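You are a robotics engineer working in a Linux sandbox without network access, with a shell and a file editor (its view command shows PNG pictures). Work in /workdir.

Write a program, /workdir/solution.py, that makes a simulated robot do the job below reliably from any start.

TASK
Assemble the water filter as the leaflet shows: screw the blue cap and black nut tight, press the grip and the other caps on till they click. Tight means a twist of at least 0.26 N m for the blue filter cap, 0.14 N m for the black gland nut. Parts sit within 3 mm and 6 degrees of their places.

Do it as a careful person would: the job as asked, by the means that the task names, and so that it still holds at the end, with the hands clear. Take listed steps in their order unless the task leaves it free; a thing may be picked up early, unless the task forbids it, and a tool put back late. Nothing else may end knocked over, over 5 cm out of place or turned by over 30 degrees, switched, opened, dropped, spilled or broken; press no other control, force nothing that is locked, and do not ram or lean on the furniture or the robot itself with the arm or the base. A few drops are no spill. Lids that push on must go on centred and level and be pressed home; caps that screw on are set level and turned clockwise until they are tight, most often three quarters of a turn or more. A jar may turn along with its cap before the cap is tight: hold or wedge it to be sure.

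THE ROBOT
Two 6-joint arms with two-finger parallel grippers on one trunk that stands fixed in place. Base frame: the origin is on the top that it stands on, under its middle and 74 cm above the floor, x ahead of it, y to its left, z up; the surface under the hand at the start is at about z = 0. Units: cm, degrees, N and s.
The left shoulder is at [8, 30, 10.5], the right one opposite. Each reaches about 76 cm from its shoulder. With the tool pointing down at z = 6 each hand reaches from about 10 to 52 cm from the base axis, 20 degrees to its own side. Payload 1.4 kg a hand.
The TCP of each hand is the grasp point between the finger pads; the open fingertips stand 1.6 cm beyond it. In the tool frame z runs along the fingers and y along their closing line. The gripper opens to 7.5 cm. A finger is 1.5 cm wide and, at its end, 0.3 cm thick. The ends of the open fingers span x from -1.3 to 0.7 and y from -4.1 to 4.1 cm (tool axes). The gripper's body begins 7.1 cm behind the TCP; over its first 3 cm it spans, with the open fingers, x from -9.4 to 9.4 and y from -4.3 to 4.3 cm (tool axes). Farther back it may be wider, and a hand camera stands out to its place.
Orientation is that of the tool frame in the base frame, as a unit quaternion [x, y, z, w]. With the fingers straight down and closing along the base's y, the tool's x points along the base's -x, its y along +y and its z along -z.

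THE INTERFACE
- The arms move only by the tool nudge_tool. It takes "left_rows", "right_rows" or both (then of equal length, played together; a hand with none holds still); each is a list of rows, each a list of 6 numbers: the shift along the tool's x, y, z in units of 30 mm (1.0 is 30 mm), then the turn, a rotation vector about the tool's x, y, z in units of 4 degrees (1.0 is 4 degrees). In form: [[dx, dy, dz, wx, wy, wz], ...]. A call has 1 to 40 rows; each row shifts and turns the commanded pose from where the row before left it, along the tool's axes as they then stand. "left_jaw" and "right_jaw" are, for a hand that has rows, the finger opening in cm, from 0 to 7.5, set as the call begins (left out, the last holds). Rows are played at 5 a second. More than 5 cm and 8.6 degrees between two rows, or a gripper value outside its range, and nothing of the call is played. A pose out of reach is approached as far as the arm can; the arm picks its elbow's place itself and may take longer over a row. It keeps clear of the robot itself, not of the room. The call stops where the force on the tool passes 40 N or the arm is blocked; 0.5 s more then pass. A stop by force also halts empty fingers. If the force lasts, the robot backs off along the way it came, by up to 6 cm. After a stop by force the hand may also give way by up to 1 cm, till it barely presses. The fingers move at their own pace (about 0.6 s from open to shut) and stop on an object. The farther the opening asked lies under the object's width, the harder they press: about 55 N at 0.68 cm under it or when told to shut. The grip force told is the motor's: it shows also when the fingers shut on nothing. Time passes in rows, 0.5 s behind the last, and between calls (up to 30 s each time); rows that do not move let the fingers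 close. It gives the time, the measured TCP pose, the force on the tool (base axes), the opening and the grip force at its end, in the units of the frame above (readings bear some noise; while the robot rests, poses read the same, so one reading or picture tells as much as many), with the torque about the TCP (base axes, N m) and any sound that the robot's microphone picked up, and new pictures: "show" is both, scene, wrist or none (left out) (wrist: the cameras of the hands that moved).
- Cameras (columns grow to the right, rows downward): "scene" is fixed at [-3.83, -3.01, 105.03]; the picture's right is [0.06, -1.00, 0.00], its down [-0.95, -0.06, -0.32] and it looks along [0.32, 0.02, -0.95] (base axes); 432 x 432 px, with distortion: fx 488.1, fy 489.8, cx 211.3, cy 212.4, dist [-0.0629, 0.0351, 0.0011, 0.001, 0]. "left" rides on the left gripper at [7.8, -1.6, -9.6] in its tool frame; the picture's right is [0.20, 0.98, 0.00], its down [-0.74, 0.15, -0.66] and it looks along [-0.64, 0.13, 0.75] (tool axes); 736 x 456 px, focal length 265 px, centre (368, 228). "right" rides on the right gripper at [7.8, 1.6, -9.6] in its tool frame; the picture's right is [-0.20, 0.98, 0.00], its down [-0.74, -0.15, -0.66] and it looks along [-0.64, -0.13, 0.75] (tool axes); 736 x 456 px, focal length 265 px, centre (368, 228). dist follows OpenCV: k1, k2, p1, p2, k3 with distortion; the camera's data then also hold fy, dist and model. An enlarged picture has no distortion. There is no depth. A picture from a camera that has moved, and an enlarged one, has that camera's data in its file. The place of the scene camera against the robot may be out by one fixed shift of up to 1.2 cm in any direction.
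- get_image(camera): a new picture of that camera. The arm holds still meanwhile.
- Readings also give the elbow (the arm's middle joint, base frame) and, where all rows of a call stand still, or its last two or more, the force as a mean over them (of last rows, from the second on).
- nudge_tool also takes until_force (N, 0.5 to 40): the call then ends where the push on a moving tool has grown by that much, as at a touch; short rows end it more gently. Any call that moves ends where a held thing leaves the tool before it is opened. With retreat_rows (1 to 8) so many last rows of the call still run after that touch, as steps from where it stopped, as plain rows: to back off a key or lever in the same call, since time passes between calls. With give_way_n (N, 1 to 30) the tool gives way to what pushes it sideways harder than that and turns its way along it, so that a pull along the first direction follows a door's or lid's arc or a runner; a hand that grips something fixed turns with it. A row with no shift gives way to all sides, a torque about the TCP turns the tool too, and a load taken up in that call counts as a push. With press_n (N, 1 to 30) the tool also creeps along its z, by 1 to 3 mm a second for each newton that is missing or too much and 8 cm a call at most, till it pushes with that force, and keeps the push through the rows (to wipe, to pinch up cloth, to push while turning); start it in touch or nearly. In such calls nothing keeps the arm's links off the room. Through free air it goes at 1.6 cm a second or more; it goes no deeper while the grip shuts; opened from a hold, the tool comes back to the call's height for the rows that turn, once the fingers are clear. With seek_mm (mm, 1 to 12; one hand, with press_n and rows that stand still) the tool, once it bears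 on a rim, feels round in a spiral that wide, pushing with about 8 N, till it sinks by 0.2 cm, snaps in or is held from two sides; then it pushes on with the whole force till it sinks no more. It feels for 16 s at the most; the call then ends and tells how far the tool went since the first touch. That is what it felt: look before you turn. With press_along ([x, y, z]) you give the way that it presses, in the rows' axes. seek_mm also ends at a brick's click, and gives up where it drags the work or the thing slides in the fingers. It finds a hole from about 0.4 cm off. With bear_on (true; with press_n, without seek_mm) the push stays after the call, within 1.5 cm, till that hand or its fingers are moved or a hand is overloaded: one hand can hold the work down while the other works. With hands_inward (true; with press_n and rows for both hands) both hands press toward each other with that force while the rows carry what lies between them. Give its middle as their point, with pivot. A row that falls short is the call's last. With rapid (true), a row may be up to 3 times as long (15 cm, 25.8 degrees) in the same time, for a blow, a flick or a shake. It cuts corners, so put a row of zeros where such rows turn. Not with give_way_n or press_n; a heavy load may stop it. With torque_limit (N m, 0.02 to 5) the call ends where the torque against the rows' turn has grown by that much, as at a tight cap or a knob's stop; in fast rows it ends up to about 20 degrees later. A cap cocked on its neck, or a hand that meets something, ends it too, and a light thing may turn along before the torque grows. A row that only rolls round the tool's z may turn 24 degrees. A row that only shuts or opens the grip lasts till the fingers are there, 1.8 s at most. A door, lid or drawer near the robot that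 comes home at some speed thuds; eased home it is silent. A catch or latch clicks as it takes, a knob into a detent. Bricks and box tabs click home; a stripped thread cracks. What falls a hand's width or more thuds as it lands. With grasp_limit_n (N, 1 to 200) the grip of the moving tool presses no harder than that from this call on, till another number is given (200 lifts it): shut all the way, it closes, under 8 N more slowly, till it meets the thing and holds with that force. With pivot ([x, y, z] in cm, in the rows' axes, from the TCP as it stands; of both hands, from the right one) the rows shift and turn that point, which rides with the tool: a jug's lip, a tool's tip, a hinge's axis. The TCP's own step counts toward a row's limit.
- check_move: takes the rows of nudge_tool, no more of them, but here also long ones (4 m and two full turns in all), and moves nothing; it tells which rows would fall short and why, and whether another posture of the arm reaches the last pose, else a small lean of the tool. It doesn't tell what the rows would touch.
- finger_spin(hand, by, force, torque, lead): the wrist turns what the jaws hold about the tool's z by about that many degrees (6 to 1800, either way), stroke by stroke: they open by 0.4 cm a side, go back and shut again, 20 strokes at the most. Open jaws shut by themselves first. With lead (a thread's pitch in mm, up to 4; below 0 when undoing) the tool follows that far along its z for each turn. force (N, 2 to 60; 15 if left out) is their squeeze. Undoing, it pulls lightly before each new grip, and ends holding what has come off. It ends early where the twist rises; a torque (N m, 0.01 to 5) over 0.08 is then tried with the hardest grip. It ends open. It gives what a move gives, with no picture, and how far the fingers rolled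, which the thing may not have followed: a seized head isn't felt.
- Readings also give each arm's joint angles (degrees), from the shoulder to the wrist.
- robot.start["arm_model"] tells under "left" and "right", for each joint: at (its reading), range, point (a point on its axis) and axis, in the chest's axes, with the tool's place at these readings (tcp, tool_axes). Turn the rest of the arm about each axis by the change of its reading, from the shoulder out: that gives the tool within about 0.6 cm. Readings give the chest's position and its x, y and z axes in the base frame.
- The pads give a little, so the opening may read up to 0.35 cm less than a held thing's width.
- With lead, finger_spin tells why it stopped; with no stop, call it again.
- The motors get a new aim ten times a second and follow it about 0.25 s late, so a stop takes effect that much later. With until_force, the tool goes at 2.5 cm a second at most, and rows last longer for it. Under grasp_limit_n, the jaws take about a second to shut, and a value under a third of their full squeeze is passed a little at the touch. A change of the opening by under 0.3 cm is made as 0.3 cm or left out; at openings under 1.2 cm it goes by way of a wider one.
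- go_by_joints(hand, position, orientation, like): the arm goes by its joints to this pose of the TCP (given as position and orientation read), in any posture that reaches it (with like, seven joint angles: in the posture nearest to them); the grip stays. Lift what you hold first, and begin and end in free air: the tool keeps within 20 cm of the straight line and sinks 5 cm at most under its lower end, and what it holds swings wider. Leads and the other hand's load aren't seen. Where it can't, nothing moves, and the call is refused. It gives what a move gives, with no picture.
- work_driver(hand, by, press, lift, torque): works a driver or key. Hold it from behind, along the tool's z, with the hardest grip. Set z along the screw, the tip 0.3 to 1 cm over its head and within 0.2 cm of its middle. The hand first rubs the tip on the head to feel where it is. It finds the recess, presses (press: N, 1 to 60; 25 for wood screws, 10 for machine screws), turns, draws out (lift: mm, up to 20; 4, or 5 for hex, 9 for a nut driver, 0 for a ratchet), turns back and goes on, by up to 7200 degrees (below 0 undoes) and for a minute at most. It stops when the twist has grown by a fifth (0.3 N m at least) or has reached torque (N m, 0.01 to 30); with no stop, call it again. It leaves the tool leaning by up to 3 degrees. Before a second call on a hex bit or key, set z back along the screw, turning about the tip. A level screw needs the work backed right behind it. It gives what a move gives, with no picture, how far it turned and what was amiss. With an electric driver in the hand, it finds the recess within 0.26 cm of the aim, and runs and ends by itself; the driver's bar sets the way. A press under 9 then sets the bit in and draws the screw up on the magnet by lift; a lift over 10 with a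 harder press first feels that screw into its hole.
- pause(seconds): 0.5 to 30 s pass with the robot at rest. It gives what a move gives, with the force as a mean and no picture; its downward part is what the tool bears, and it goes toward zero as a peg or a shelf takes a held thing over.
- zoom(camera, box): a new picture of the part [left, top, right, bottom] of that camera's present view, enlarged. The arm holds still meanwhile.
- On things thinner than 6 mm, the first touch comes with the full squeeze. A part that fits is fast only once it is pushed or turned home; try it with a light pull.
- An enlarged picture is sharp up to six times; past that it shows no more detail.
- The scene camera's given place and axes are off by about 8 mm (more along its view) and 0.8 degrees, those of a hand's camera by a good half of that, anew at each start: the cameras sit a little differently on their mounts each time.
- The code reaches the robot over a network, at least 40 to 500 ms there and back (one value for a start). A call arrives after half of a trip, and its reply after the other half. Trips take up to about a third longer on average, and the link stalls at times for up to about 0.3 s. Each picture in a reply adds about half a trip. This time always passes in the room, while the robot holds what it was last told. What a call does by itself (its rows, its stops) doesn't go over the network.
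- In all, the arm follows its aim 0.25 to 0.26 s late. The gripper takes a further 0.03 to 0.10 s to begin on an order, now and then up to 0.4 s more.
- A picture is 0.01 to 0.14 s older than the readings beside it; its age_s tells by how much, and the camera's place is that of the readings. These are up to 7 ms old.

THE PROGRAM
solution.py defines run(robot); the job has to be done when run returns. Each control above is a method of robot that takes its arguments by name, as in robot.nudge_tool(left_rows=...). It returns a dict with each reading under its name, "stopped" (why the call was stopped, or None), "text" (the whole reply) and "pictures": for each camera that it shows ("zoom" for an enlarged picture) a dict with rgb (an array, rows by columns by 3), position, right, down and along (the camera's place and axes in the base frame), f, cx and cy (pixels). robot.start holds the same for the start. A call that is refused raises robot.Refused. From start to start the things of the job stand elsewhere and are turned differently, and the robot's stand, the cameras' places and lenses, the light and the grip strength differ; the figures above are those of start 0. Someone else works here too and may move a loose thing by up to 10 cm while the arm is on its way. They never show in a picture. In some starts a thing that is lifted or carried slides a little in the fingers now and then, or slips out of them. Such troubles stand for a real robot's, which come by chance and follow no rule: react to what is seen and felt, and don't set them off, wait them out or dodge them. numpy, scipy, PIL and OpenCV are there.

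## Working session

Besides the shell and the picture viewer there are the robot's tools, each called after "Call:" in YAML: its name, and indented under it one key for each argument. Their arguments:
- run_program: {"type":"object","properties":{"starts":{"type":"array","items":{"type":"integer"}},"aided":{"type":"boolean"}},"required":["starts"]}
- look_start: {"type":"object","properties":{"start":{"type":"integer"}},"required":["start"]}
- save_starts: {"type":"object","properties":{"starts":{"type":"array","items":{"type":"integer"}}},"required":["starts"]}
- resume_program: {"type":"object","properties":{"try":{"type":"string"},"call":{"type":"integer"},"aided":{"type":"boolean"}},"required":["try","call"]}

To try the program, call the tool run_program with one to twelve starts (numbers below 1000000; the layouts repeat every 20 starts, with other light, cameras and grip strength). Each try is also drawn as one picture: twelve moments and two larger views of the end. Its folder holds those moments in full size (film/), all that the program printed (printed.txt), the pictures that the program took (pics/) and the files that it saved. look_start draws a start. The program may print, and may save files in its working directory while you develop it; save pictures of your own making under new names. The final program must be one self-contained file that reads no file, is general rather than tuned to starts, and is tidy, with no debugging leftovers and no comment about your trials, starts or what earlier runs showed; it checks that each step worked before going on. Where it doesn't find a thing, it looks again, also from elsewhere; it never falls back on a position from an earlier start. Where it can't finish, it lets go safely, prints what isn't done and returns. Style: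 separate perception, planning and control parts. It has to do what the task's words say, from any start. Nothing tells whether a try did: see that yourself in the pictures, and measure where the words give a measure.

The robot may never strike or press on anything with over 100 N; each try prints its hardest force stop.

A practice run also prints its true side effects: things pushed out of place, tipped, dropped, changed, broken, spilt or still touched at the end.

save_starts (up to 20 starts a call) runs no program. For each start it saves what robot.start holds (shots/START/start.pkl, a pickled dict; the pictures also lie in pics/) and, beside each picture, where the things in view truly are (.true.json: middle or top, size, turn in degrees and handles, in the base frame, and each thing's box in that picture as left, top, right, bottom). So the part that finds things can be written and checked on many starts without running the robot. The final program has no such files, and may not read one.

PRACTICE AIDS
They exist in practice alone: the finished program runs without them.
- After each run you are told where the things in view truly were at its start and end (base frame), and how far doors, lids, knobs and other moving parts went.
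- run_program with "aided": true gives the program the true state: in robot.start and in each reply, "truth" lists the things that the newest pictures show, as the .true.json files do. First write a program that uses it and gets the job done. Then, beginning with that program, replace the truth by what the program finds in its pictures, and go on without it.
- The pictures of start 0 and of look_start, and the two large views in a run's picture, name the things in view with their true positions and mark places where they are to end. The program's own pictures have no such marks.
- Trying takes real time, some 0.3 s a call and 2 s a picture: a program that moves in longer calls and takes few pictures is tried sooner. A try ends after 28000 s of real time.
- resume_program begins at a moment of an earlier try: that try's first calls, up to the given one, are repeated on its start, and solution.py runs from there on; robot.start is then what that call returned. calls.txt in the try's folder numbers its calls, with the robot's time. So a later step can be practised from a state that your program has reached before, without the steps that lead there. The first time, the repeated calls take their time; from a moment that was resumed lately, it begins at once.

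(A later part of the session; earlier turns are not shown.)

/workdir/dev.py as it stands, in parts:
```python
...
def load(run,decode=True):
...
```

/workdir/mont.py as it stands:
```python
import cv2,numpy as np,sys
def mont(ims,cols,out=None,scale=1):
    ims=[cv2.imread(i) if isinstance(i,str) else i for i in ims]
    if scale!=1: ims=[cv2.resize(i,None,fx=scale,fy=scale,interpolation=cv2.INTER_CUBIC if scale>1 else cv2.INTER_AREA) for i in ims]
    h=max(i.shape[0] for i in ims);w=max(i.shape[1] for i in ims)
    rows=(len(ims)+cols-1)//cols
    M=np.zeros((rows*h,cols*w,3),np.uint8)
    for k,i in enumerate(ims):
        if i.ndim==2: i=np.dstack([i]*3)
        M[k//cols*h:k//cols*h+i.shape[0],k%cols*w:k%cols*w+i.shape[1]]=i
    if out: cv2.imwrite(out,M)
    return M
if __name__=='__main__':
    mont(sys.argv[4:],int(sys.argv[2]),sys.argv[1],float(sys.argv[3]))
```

```bash
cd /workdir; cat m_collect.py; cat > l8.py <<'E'
from dev import *
import sys
def get(s):
    L=load(f'008_start{s}');O=pickle.load(open(f'runs/008_start{s}/out.pkl','rb'))
    return L,O
if __name__=='__main__':
  for s in (0,1,7,15,10):
    L,O=get(s)
    print(s,[(i,o[0],o[1][0]) for i,o in enumerate(O)])
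E
python l8.py
```

```text
def run(robot):
    robot=Logged(robot); rig=Rig(robot); L,R=rig.arms.values()
    TR={t['name']:t for t in robot.start['truth']['things']} if isinstance(robot.start['truth'],dict) else {t['name']:t for t in robot.start['truth']}
    b=TR['filter pump body']['centre']; W=pose([-b[0],-b[1],0])
    for a in (L,R): a.work=W; a.read(robot.start)
    lf=TR['water filter leaflet']['centre']
    obst=[TABLE,BOARD,BODY,Thing([box(OTHER,(-10,10),(-22,22),(0,27))],W@pose([lf[0],lf[1],0])),Thing([box(OTHER,(-10,6),(-8,8),(0,100))],W)]
    parts={}
    for n,t in TR.items():
        if n.split()[-1] in('cartridge','core','gasket','strainer','ball','piston','cap','nut','grip'):
            c=apply(W,t['centre']); parts[n]=(c,t['size']); z=t['foot_top_z']
            obst.append(Thing([Lathe(GREY,[(0,z[0]),(t['size'][0]/2+.3,z[0]),(t['size'][0]/2+.3,z[1]),(0,z[1])],c[:2])]))
    robot.nudge_tool(left_rows=[[0,0,-.5,0,0,0]]+[[0,0,-.5,0,-1,0]]*4,right_rows=[[0,0,-.5,0,0,0]]+[[0,0,-.5,0,-1,0]]*4)
    rig.call('pause',seconds=.5)
    out=[]
    def locate(a):
        v=rig.picture(a); prior=a.pose_doubt()*1.5+spread(.05,.1)
        f=max((Fit([BOARD,BODY],[(v,[a.hand(),TABLE])],a.T[:3,3],prior).search(s).refine() for s in range(2)),key=lambda f:f.score)
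        tw=twist_between(a.T,inv(f.motion)@a.T)
        print(a.side,'locate',np.round(tw[:3],2),np.round(tw[3:]/DEG,2),round(f.support,2),f.count,flush=True)
        if f.support>.6 and f.count>80: a.learn(inv(f.motion)@a.T,prior,f.cov)
        return robot.n
    def go(a,target,dist,elev,avoid,extra=[]):
        o=rig.other(a); ob=o.balls(o.q[None])[0]
        q,C=viewpoints(a,target,dist,elev,2500,seed=robot.n)
        if not len(q): return False
        ok=clearance(a.balls(q),obst,ob)>2.2; q,C=q[ok],C[ok]
        cost=np.abs(q-a.q).sum(1)*.2
        for d in avoid: cost+=3*np.maximum(unit(C[:,:3,3]-target)@d,.3)
        for k in np.argsort(cost)[:12]:
            e=C[k,:3,3]
            if cast([t for t in obst if t.gap(target[None])[0]>.3],e,unit(target-e)[None])[0][0]<norm(target-e): continue
            p=find_path(a,q[k],obst,ob,2.0)
            if p is None: continue
            st=rig.follow(a,p); print('moved',st,np.round(twist_between(a.reading,a.chain.forward(q[k][None])[0][0]),3),flush=True)
            avoid.append(unit(e-target)); return True
        return False
    def park(a):
        o=rig.other(a);p=find_path(a,np.radians([0,-15,95,65,90,0]),obst,o.balls(o.q[None])[0],2.0)
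        if p is not None: rig.follow(a,p)
    def shoot(a,name,c,pts):
        n=locate(a); v=rig.picture(a,zoom_box(a,pts,.7)); out.append((name,a.side,n,robot.n,v.T,a.T.copy(),c))
    for a in (L,R):
        if go(a,np.array([0,0,4.]),(30,38),(45,80),[]): locate(a)
        park(a)
    mode=int(abs(b[1]))
    if MODE(TR)=='all':
        for a in (L,R):
            jobs=[(n,c,s) for n,(c,s) in parts.items() if (c[1]+b[1]>3)==(a is L)]
            jobs+=[('big',np.array([*BIG,10.]),[5,5,3]),('pump',np.array([*PUMP,10.]),[3,3,3])] if a is R else [('inlet',np.array([*INLET,4.5]),[5,5,4]),('pump',np.array([*PUMP,10.]),[3,3,3]),('pistonfoot',np.array([9,17,3.]),[3,3,3])]
            for n,c,s in jobs:
                av=[]
                for el in ((15,32),(40,55),(65,88)):
                    if go(a,c,(15,24),el,av): shoot(a,n,c,c+np.array([(x,y,z) for x in(-1,1) for y in(-1,1) for z in(-1,1)])*np.array(s)*[.4,.4,.5])
            park(a)
    else:
        for a in (L,R):
            for n,(c,s) in parts.items():
                if TR[n]['tilt']>10 and (c[1]+b[1]>3)==(a is L):
                    av=[]
                    for el in ((25,45),(25,45),(45,65),(65,88)):
                        if go(a,c,(15,24),el,av): shoot(a,n,c,c+np.array([(x,y,z) for x in(-1,1) for y in(-1,1) for z in(-1,1)])*max(s)*.4)
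            park(a)
        for a,o,sg in((L,R,-1),(R,L,1)):
            for roll in (-80,0,80):
                q=np.radians([50,0,95,20,90,roll]); p=find_path(o,q,obst,a.balls(a.q[None])[0],2.0)
                if p is None: continue
                rig.follow(o,p,jaw=4.0); c=apply(o.T,[-2,0,-4]); av=[]
                for el in((-10,20),(20,60)):
                    if go(a,c,(22,30),el,av):
                        v=rig.picture(a,zoom_box(a,c[None],10)); out.append(('hand',a.side,None,robot.n,v.T,o.T.copy(),o.gap))
                park(a)
            park(o)
    _pk.dump(out,open('out.pkl','wb'))
def MODE(TR): return 'all' if max(t.get('tilt') or 0 for t in TR.values())<37 else 'odd'
0 [(0, 'mesh strainer', 'l'), (1, 'mesh strainer', 'l'), (2, 'mesh strainer', 'l'), (3, 'steel valve ball', 'l'), (4, 'steel valve ball', 'l'), (5, 'steel valve ball', 'l'), (6, 'pump piston', 'l'), (7, 'pump piston', 'l'), (8, 'pump piston', 'l'), (9, 'yellow inlet cap', 'l'), (10, 'yellow inlet cap', 'l'), (11, 'yellow inlet cap', 'l'), (12, 'black gland nut', 'l'), (13, 'black gland nut', 'l'), (14, 'black gland nut', 'l'), (15, 'red palm grip', 'l'), (16, 'red palm grip', 'l'), (17, 'red palm grip', 'l'), (18, 'inlet', 'l'), (19, 'inlet', 'l'), (20, 'inlet', 'l'), (21, 'pump', 'l'), (22, 'pump', 'l'), (23, 'pump', 'l'), (24, 'pistonfoot', 'l'), (25, 'pistonfoot', 'l'), (26, 'pistonfoot', 'l'), (27, 'cream ceramic cartridge', 'r'), (28, 'cream ceramic cartridge', 'r'), (29, 'cream ceramic cartridge', 'r'), (30, 'black carbon core', 'r'), (31, 'black carbon core', 'r'), (32, 'black carbon core', 'r'), (33, 'red gasket', 'r'), (34, 'red gasket', 'r'), (35, 'red gasket', 'r'), (36, 'blue filter cap', 'r'), (37, 'blue filter cap', 'r'), (38, 'blue filter cap', 'r'), (39, 'orange dust cap',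 'r'), (40, 'orange dust cap', 'r'), (41, 'orange dust cap', 'r'), (42, 'big', 'r'), (43, 'big', 'r'), (44, 'big', 'r'), (45, 'pump', 'r'), (46, 'pump', 'r'), (47, 'pump', 'r')]
1 [(0, 'mesh strainer', 'l'), (1, 'mesh strainer', 'l'), (2, 'mesh strainer', 'l'), (3, 'steel valve ball', 'l'), (4, 'steel valve ball', 'l'), (5, 'steel valve ball', 'l'), (6, 'pump piston', 'l'), (7, 'pump piston', 'l'), (8, 'pump piston', 'l'), (9, 'yellow inlet cap', 'l'), (10, 'yellow inlet cap', 'l'), (11, 'yellow inlet cap', 'l'), (12, 'black gland nut', 'l'), (13, 'black gland nut', 'l'), (14, 'black gland nut', 'l'), (15, 'red palm grip', 'l'), (16, 'red palm grip', 'l'), (17, 'red palm grip', 'l'), (18, 'inlet', 'l'), (19, 'inlet', 'l'), (20, 'inlet', 'l'), (21, 'pump', 'l'), (22, 'pump', 'l'), (23, 'pump', 'l'), (24, 'pistonfoot', 'l'), (25, 'pistonfoot', 'l'), (26, 'pistonfoot', 'l'), (27, 'cream ceramic cartridge', 'r'), (28, 'cream ceramic cartridge', 'r'), (29, 'cream ceramic cartridge', 'r'), (30, 'black carbon core', 'r'), (31, 'black carbon core', 'r'), (32, 'black carbon core', 'r'), (33, 'red gasket', 'r'), (34, 'red gasket', 'r'), (35, 'red gasket', 'r'), (36, 'blue filter cap', 'r'), (37, 'blue filter cap', 'r'), (38, 'blue filter cap', 'r'), (39, 'orange dust cap', 'r'), (40, 'orange dust cap', 'r'), (41, 'orange dust cap', 'r'), (42, 'big', 'r'), (43, 'big', 'r'), (44, 'big', 'r'), (45, 'pump', 'r'), (46, 'pump', 'r'), (47, 'pump', 'r')]
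7 [(0, 'yellow inlet cap', 'l'), (1, 'yellow inlet cap', 'l'), (2, 'yellow inlet cap', 'l'), (3, 'yellow inlet cap', 'l'), (4, 'hand', 'l'), (5, 'hand', 'l'), (6, 'hand', 'l'), (7, 'hand', 'l'), (8, 'hand', 'l'), (9, 'hand', 'l'), (10, 'hand', 'r'), (11, 'hand', 'r'), (12, 'hand', 'r'), (13, 'hand', 'r'), (14, 'hand', 'r'), (15, 'hand', 'r')]
15 [(0, 'blue filter cap', 'r'), (1, 'blue filter cap', 'r'), (2, 'blue filter cap', 'r'), (3, 'blue filter cap', 'r'), (4, 'hand', 'l'), (5, 'hand', 'l'), (6, 'hand', 'l'), (7, 'hand', 'l'), (8, 'hand', 'l'), (9, 'hand', 'l'), (10, 'hand', 'r'), (11, 'hand', 'r'), (12, 'hand', 'r'), (13, 'hand', 'r'), (14, 'hand', 'r'), (15, 'hand', 'r')]
10 [(0, 'blue filter cap', 'r'), (1, 'blue filter cap', 'r'), (2, 'blue filter cap', 'r'), (3, 'blue filter cap', 'r'), (4, 'orange dust cap', 'r'), (5, 'orange dust cap', 'r'), (6, 'orange dust cap', 'r'), (7, 'orange dust cap', 'r'), (8, 'hand', 'l'), (9, 'hand', 'l'), (10, 'hand', 'l'), (11, 'hand', 'l'), (12, 'hand', 'l'), (13, 'hand', 'l'), (14, 'hand', 'r'), (15, 'hand', 'r'), (16, 'hand', 'r'), (17, 'hand', 'r'), (18, 'hand', 'r'), (19, 'hand', 'r')]
```

```bash
cd /workdir; cat > t4.py <<'E'
from l8 import *
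def zi(L,o): 
    p=L[o[3]][2]['pictures']; p=list(p.values())[0]; return (255*(p['rgb'][:,:,::-1]/255.)**.7).astype(np.uint8)
L,O=get(0)
mont([zi(L,o) for o in O[:12]],3,'v/a.png',.8)
mont([zi(L,o) for o in O[12:24]],3,'v/b.png',.8)
mont([zi(L,o) for o in O[24:36]],3,'v/c.png',.8)
mont([zi(L,o) for o in O[36:48]],3,'v/d.png',.8)
E
python t4.py
```

```text
(no output)
```

View /workdir/v/a.png

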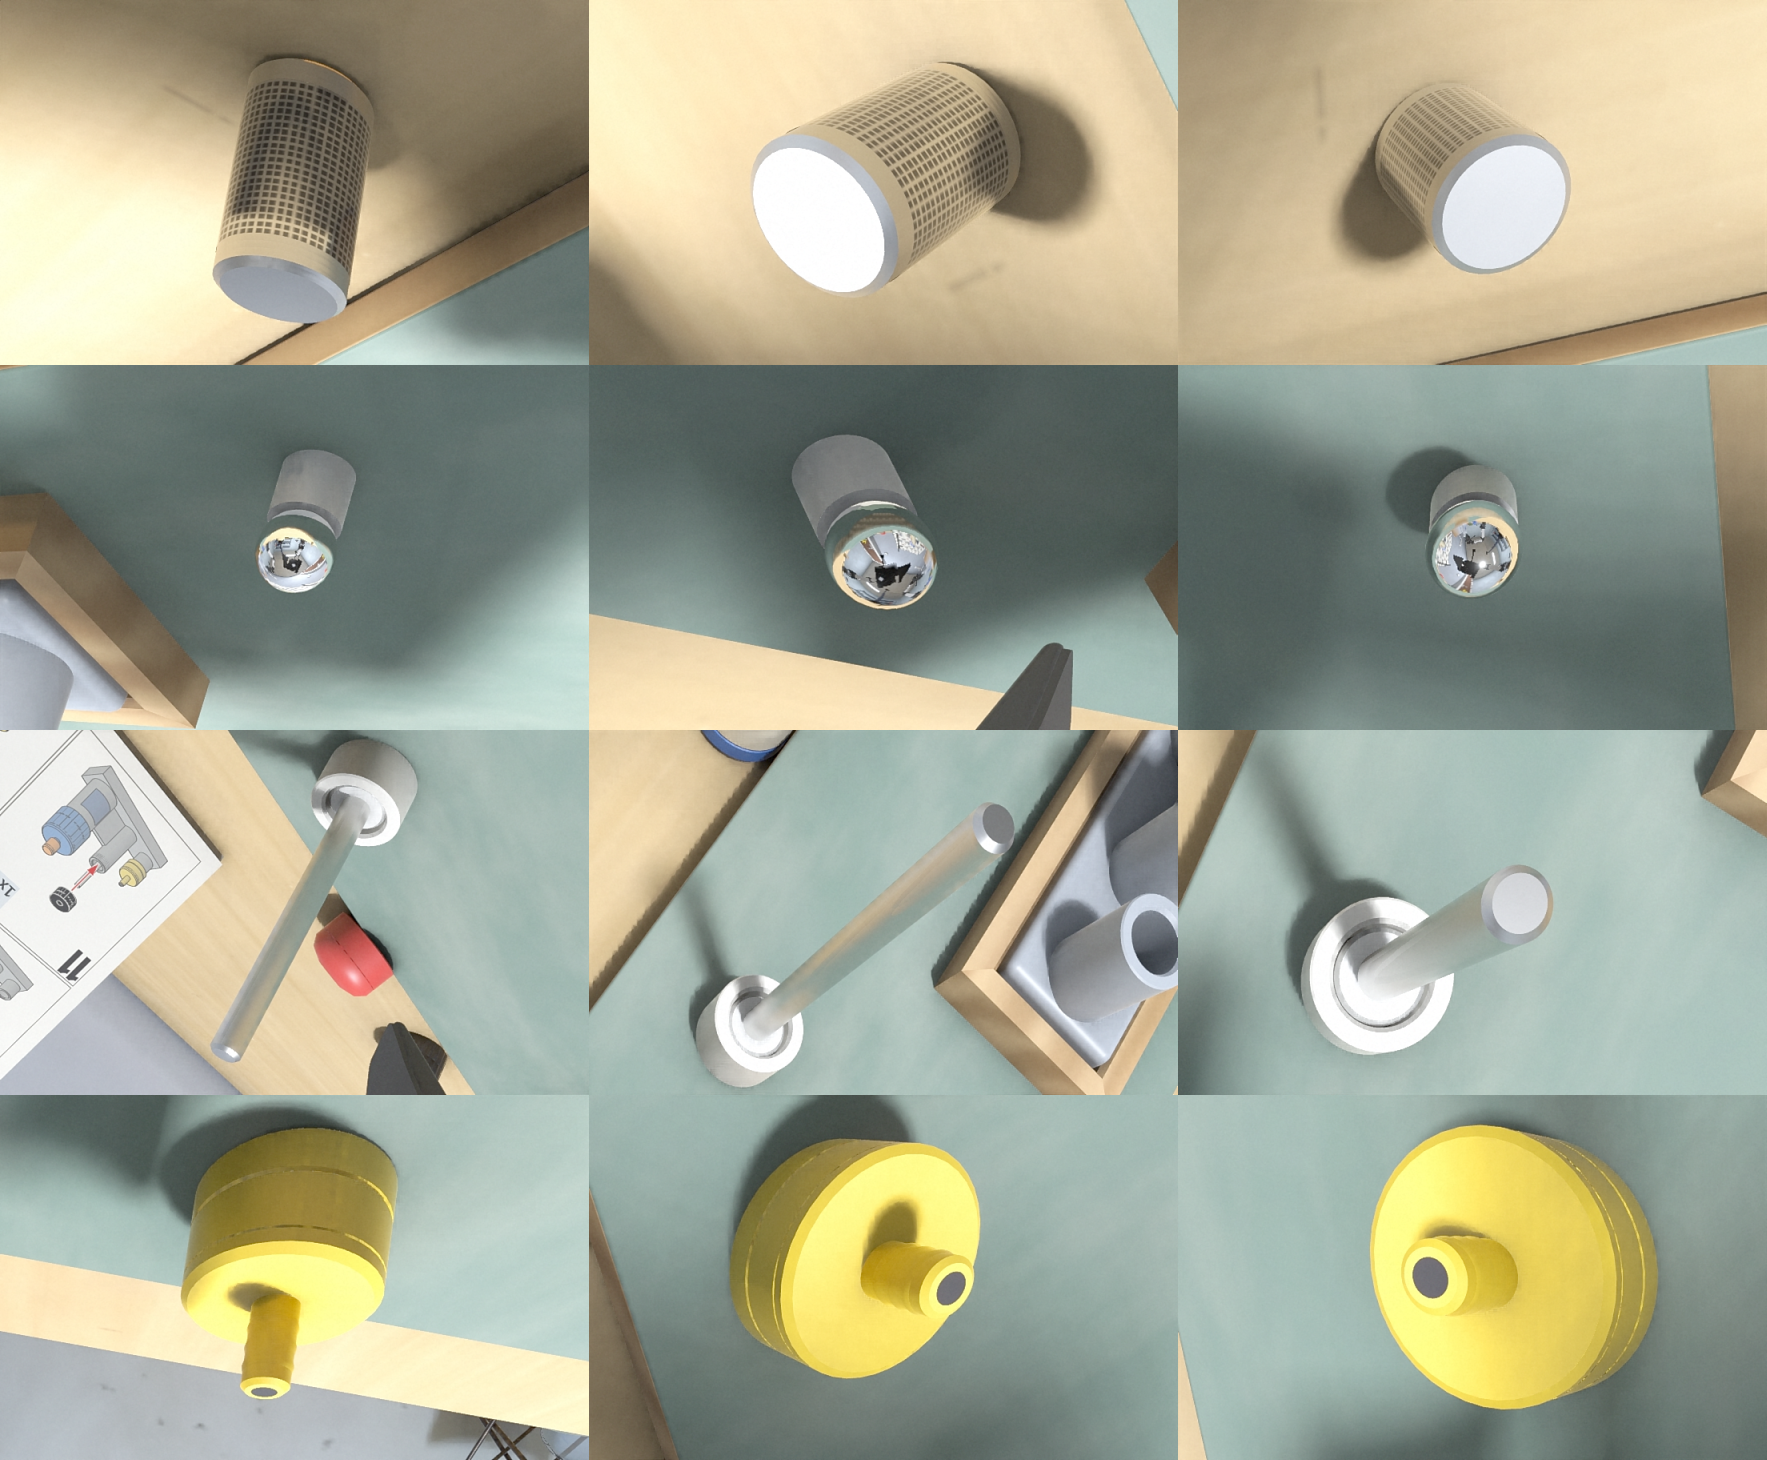

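View /workdir/v/b.png

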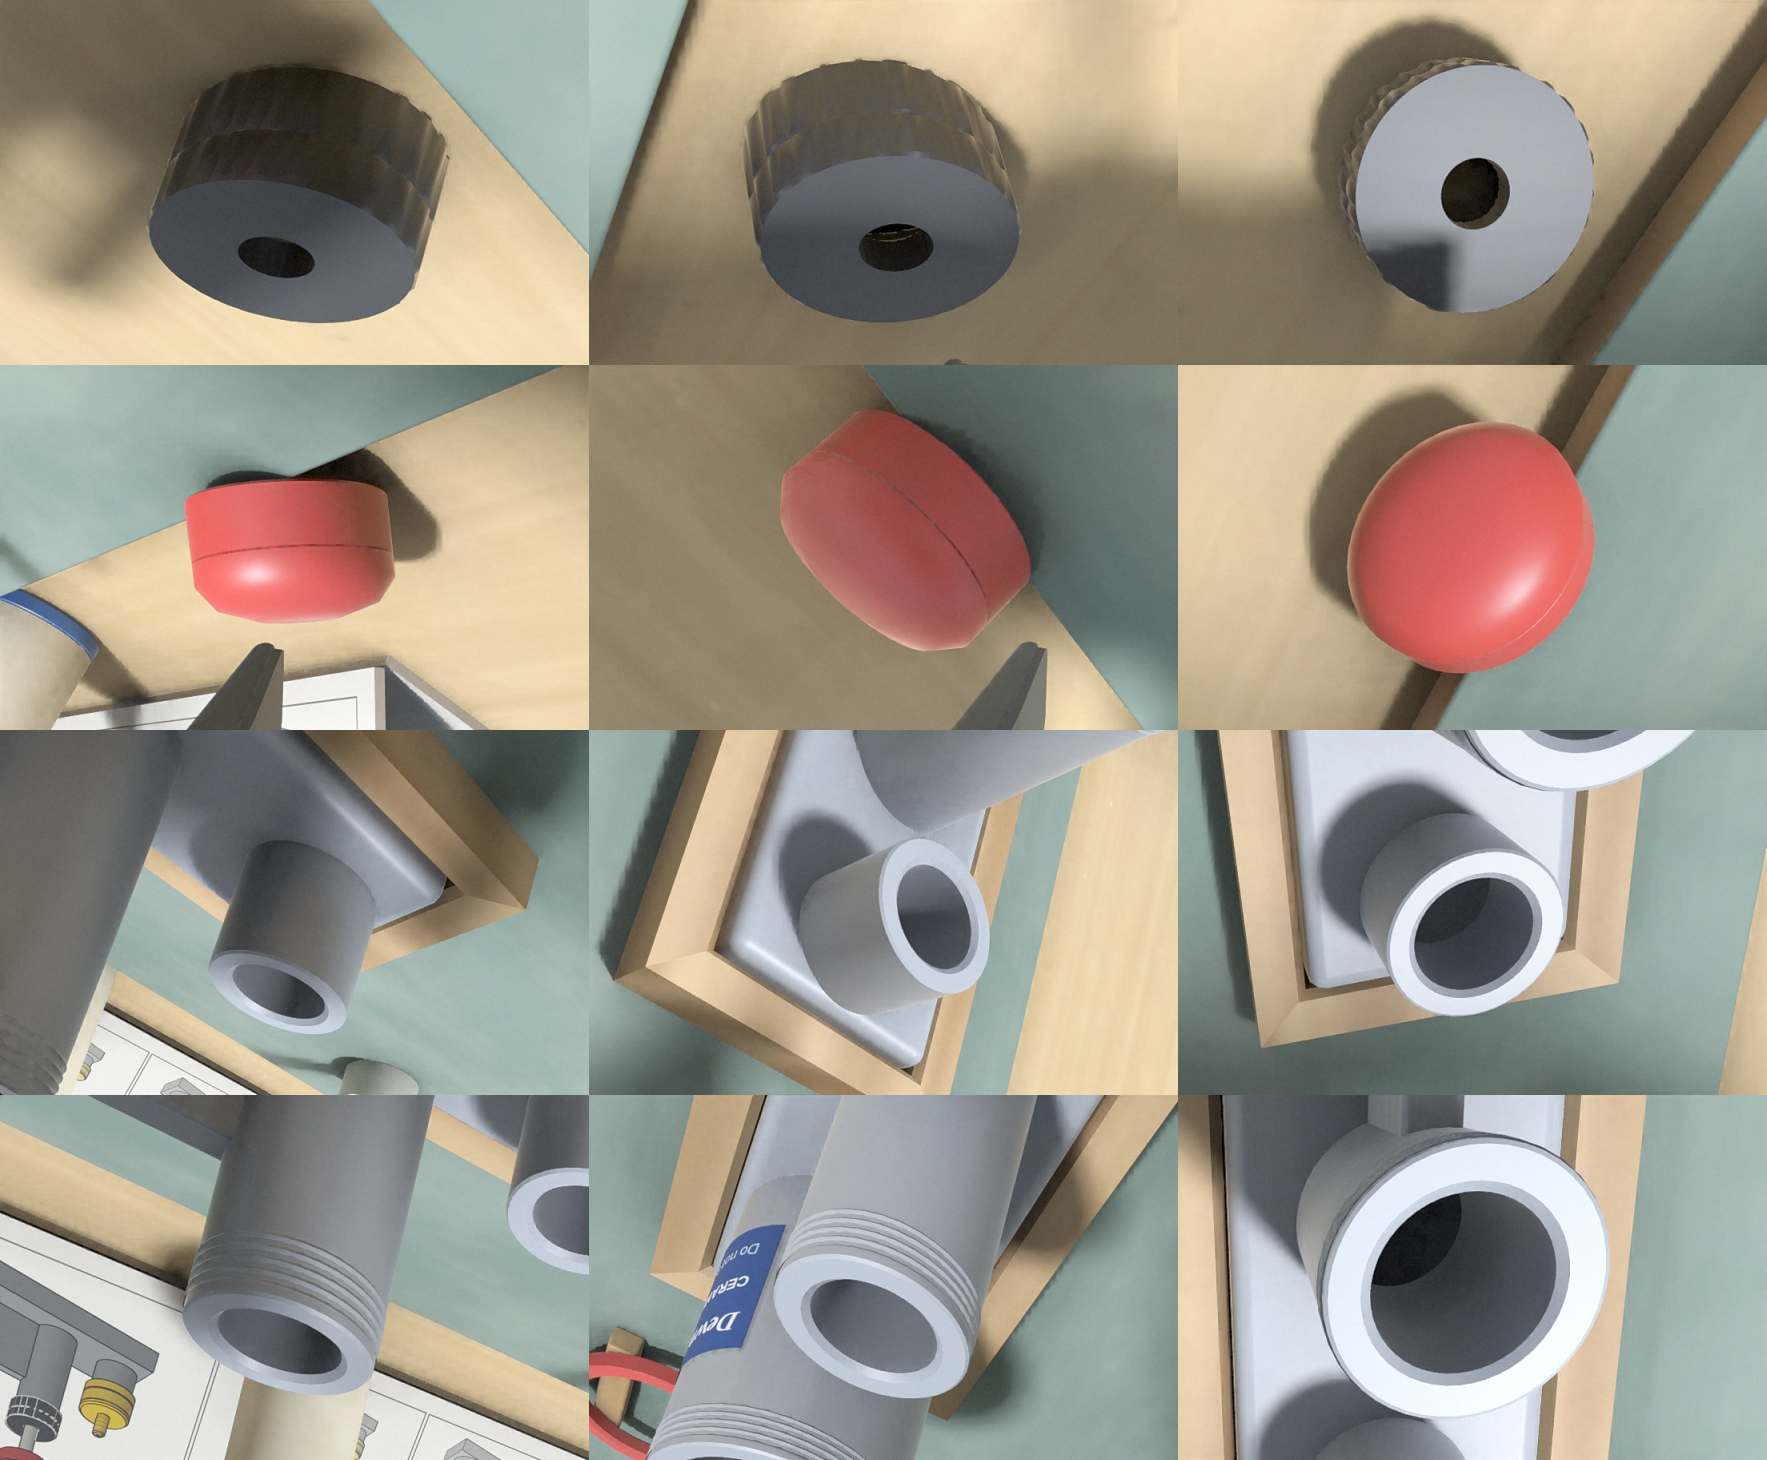

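View /workdir/v/c.png

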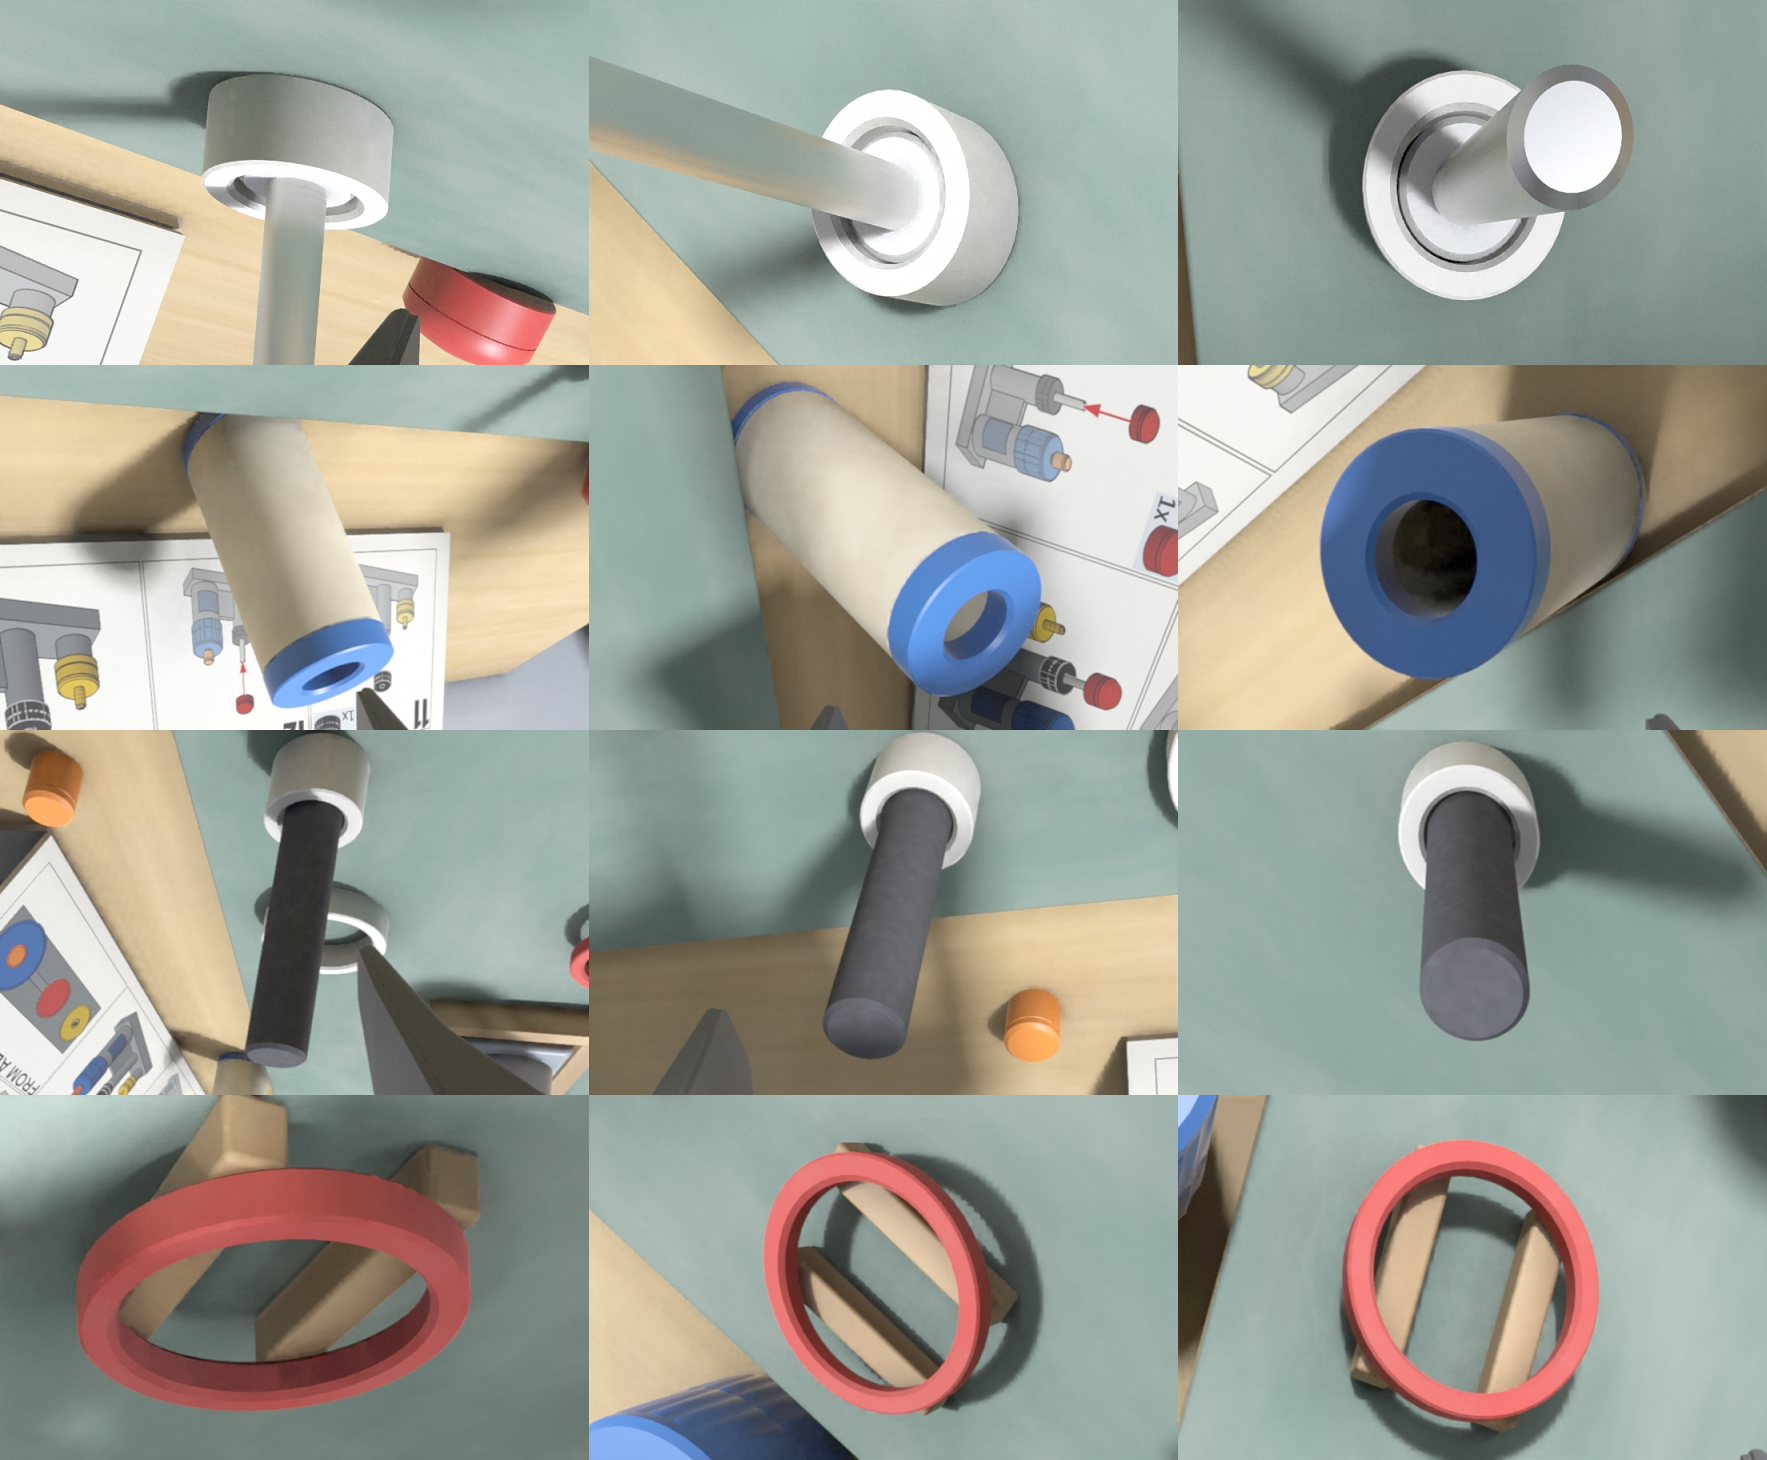

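View /workdir/v/d.png

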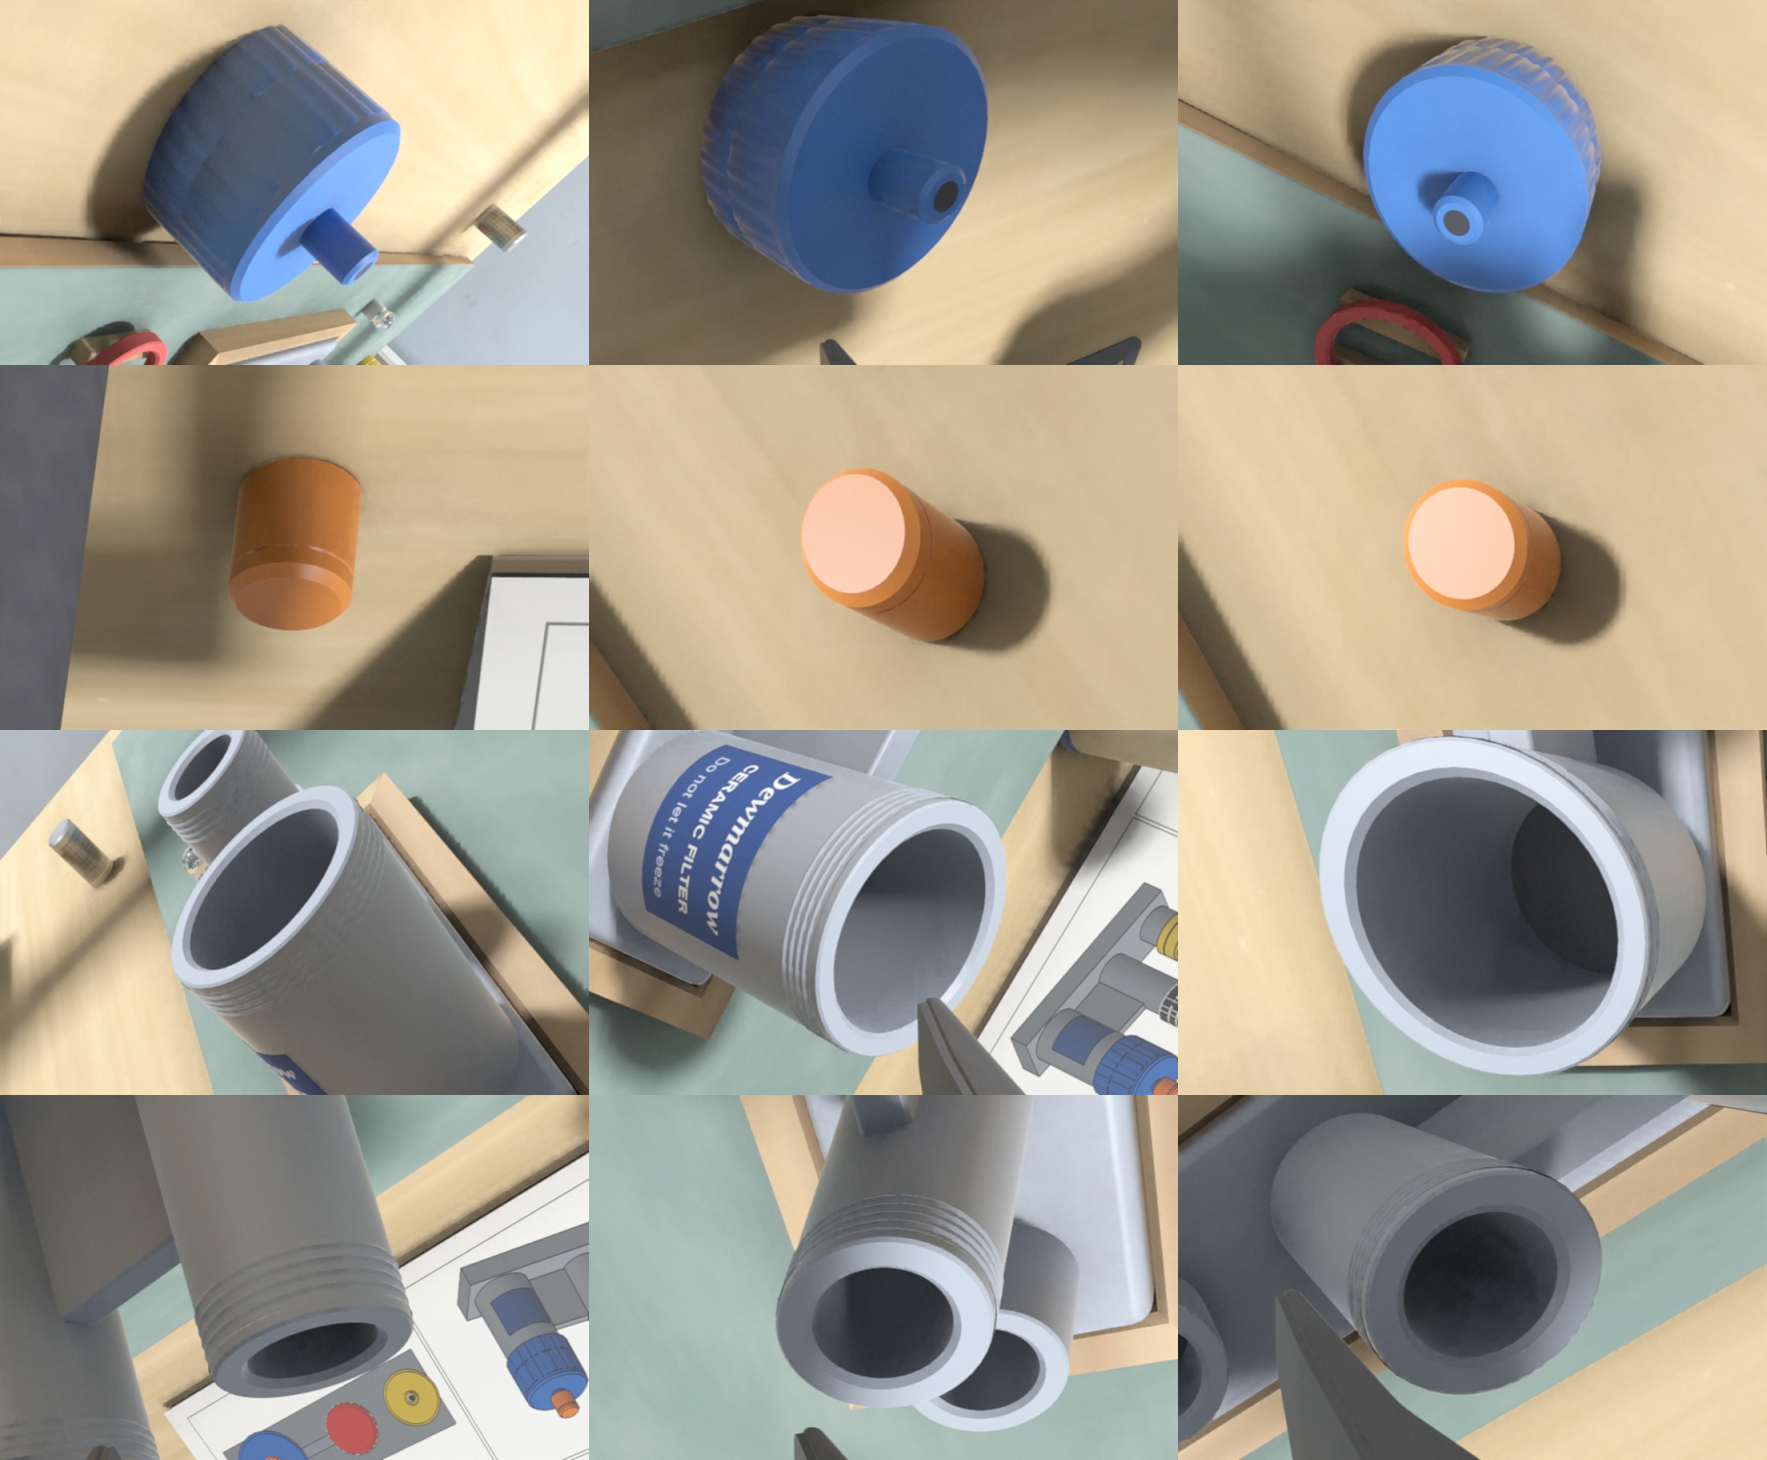

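```bash
cd /workdir; cat > t4.py <<'E'
from l8 import *
def zi(L,o): 
    p=L[o[3]][2]['pictures']; p=list(p.values())[0]; return (255*(p['rgb'][:,:,::-1]/255.)**.7).astype(np.uint8)
ims=[]
for s,ix in ((7,range(4)),(15,range(4)),(10,range(4,8))):
    L,O=get(s); ims+=[zi(L,O[i]) for i in ix]
mont(ims,4,'v/a.png',.6)
L,O=get(7)
mont([zi(L,o) for o in O[4:16]],3,'v/b.png',.8)
E
python t4.py
```

```text
(no output)
```

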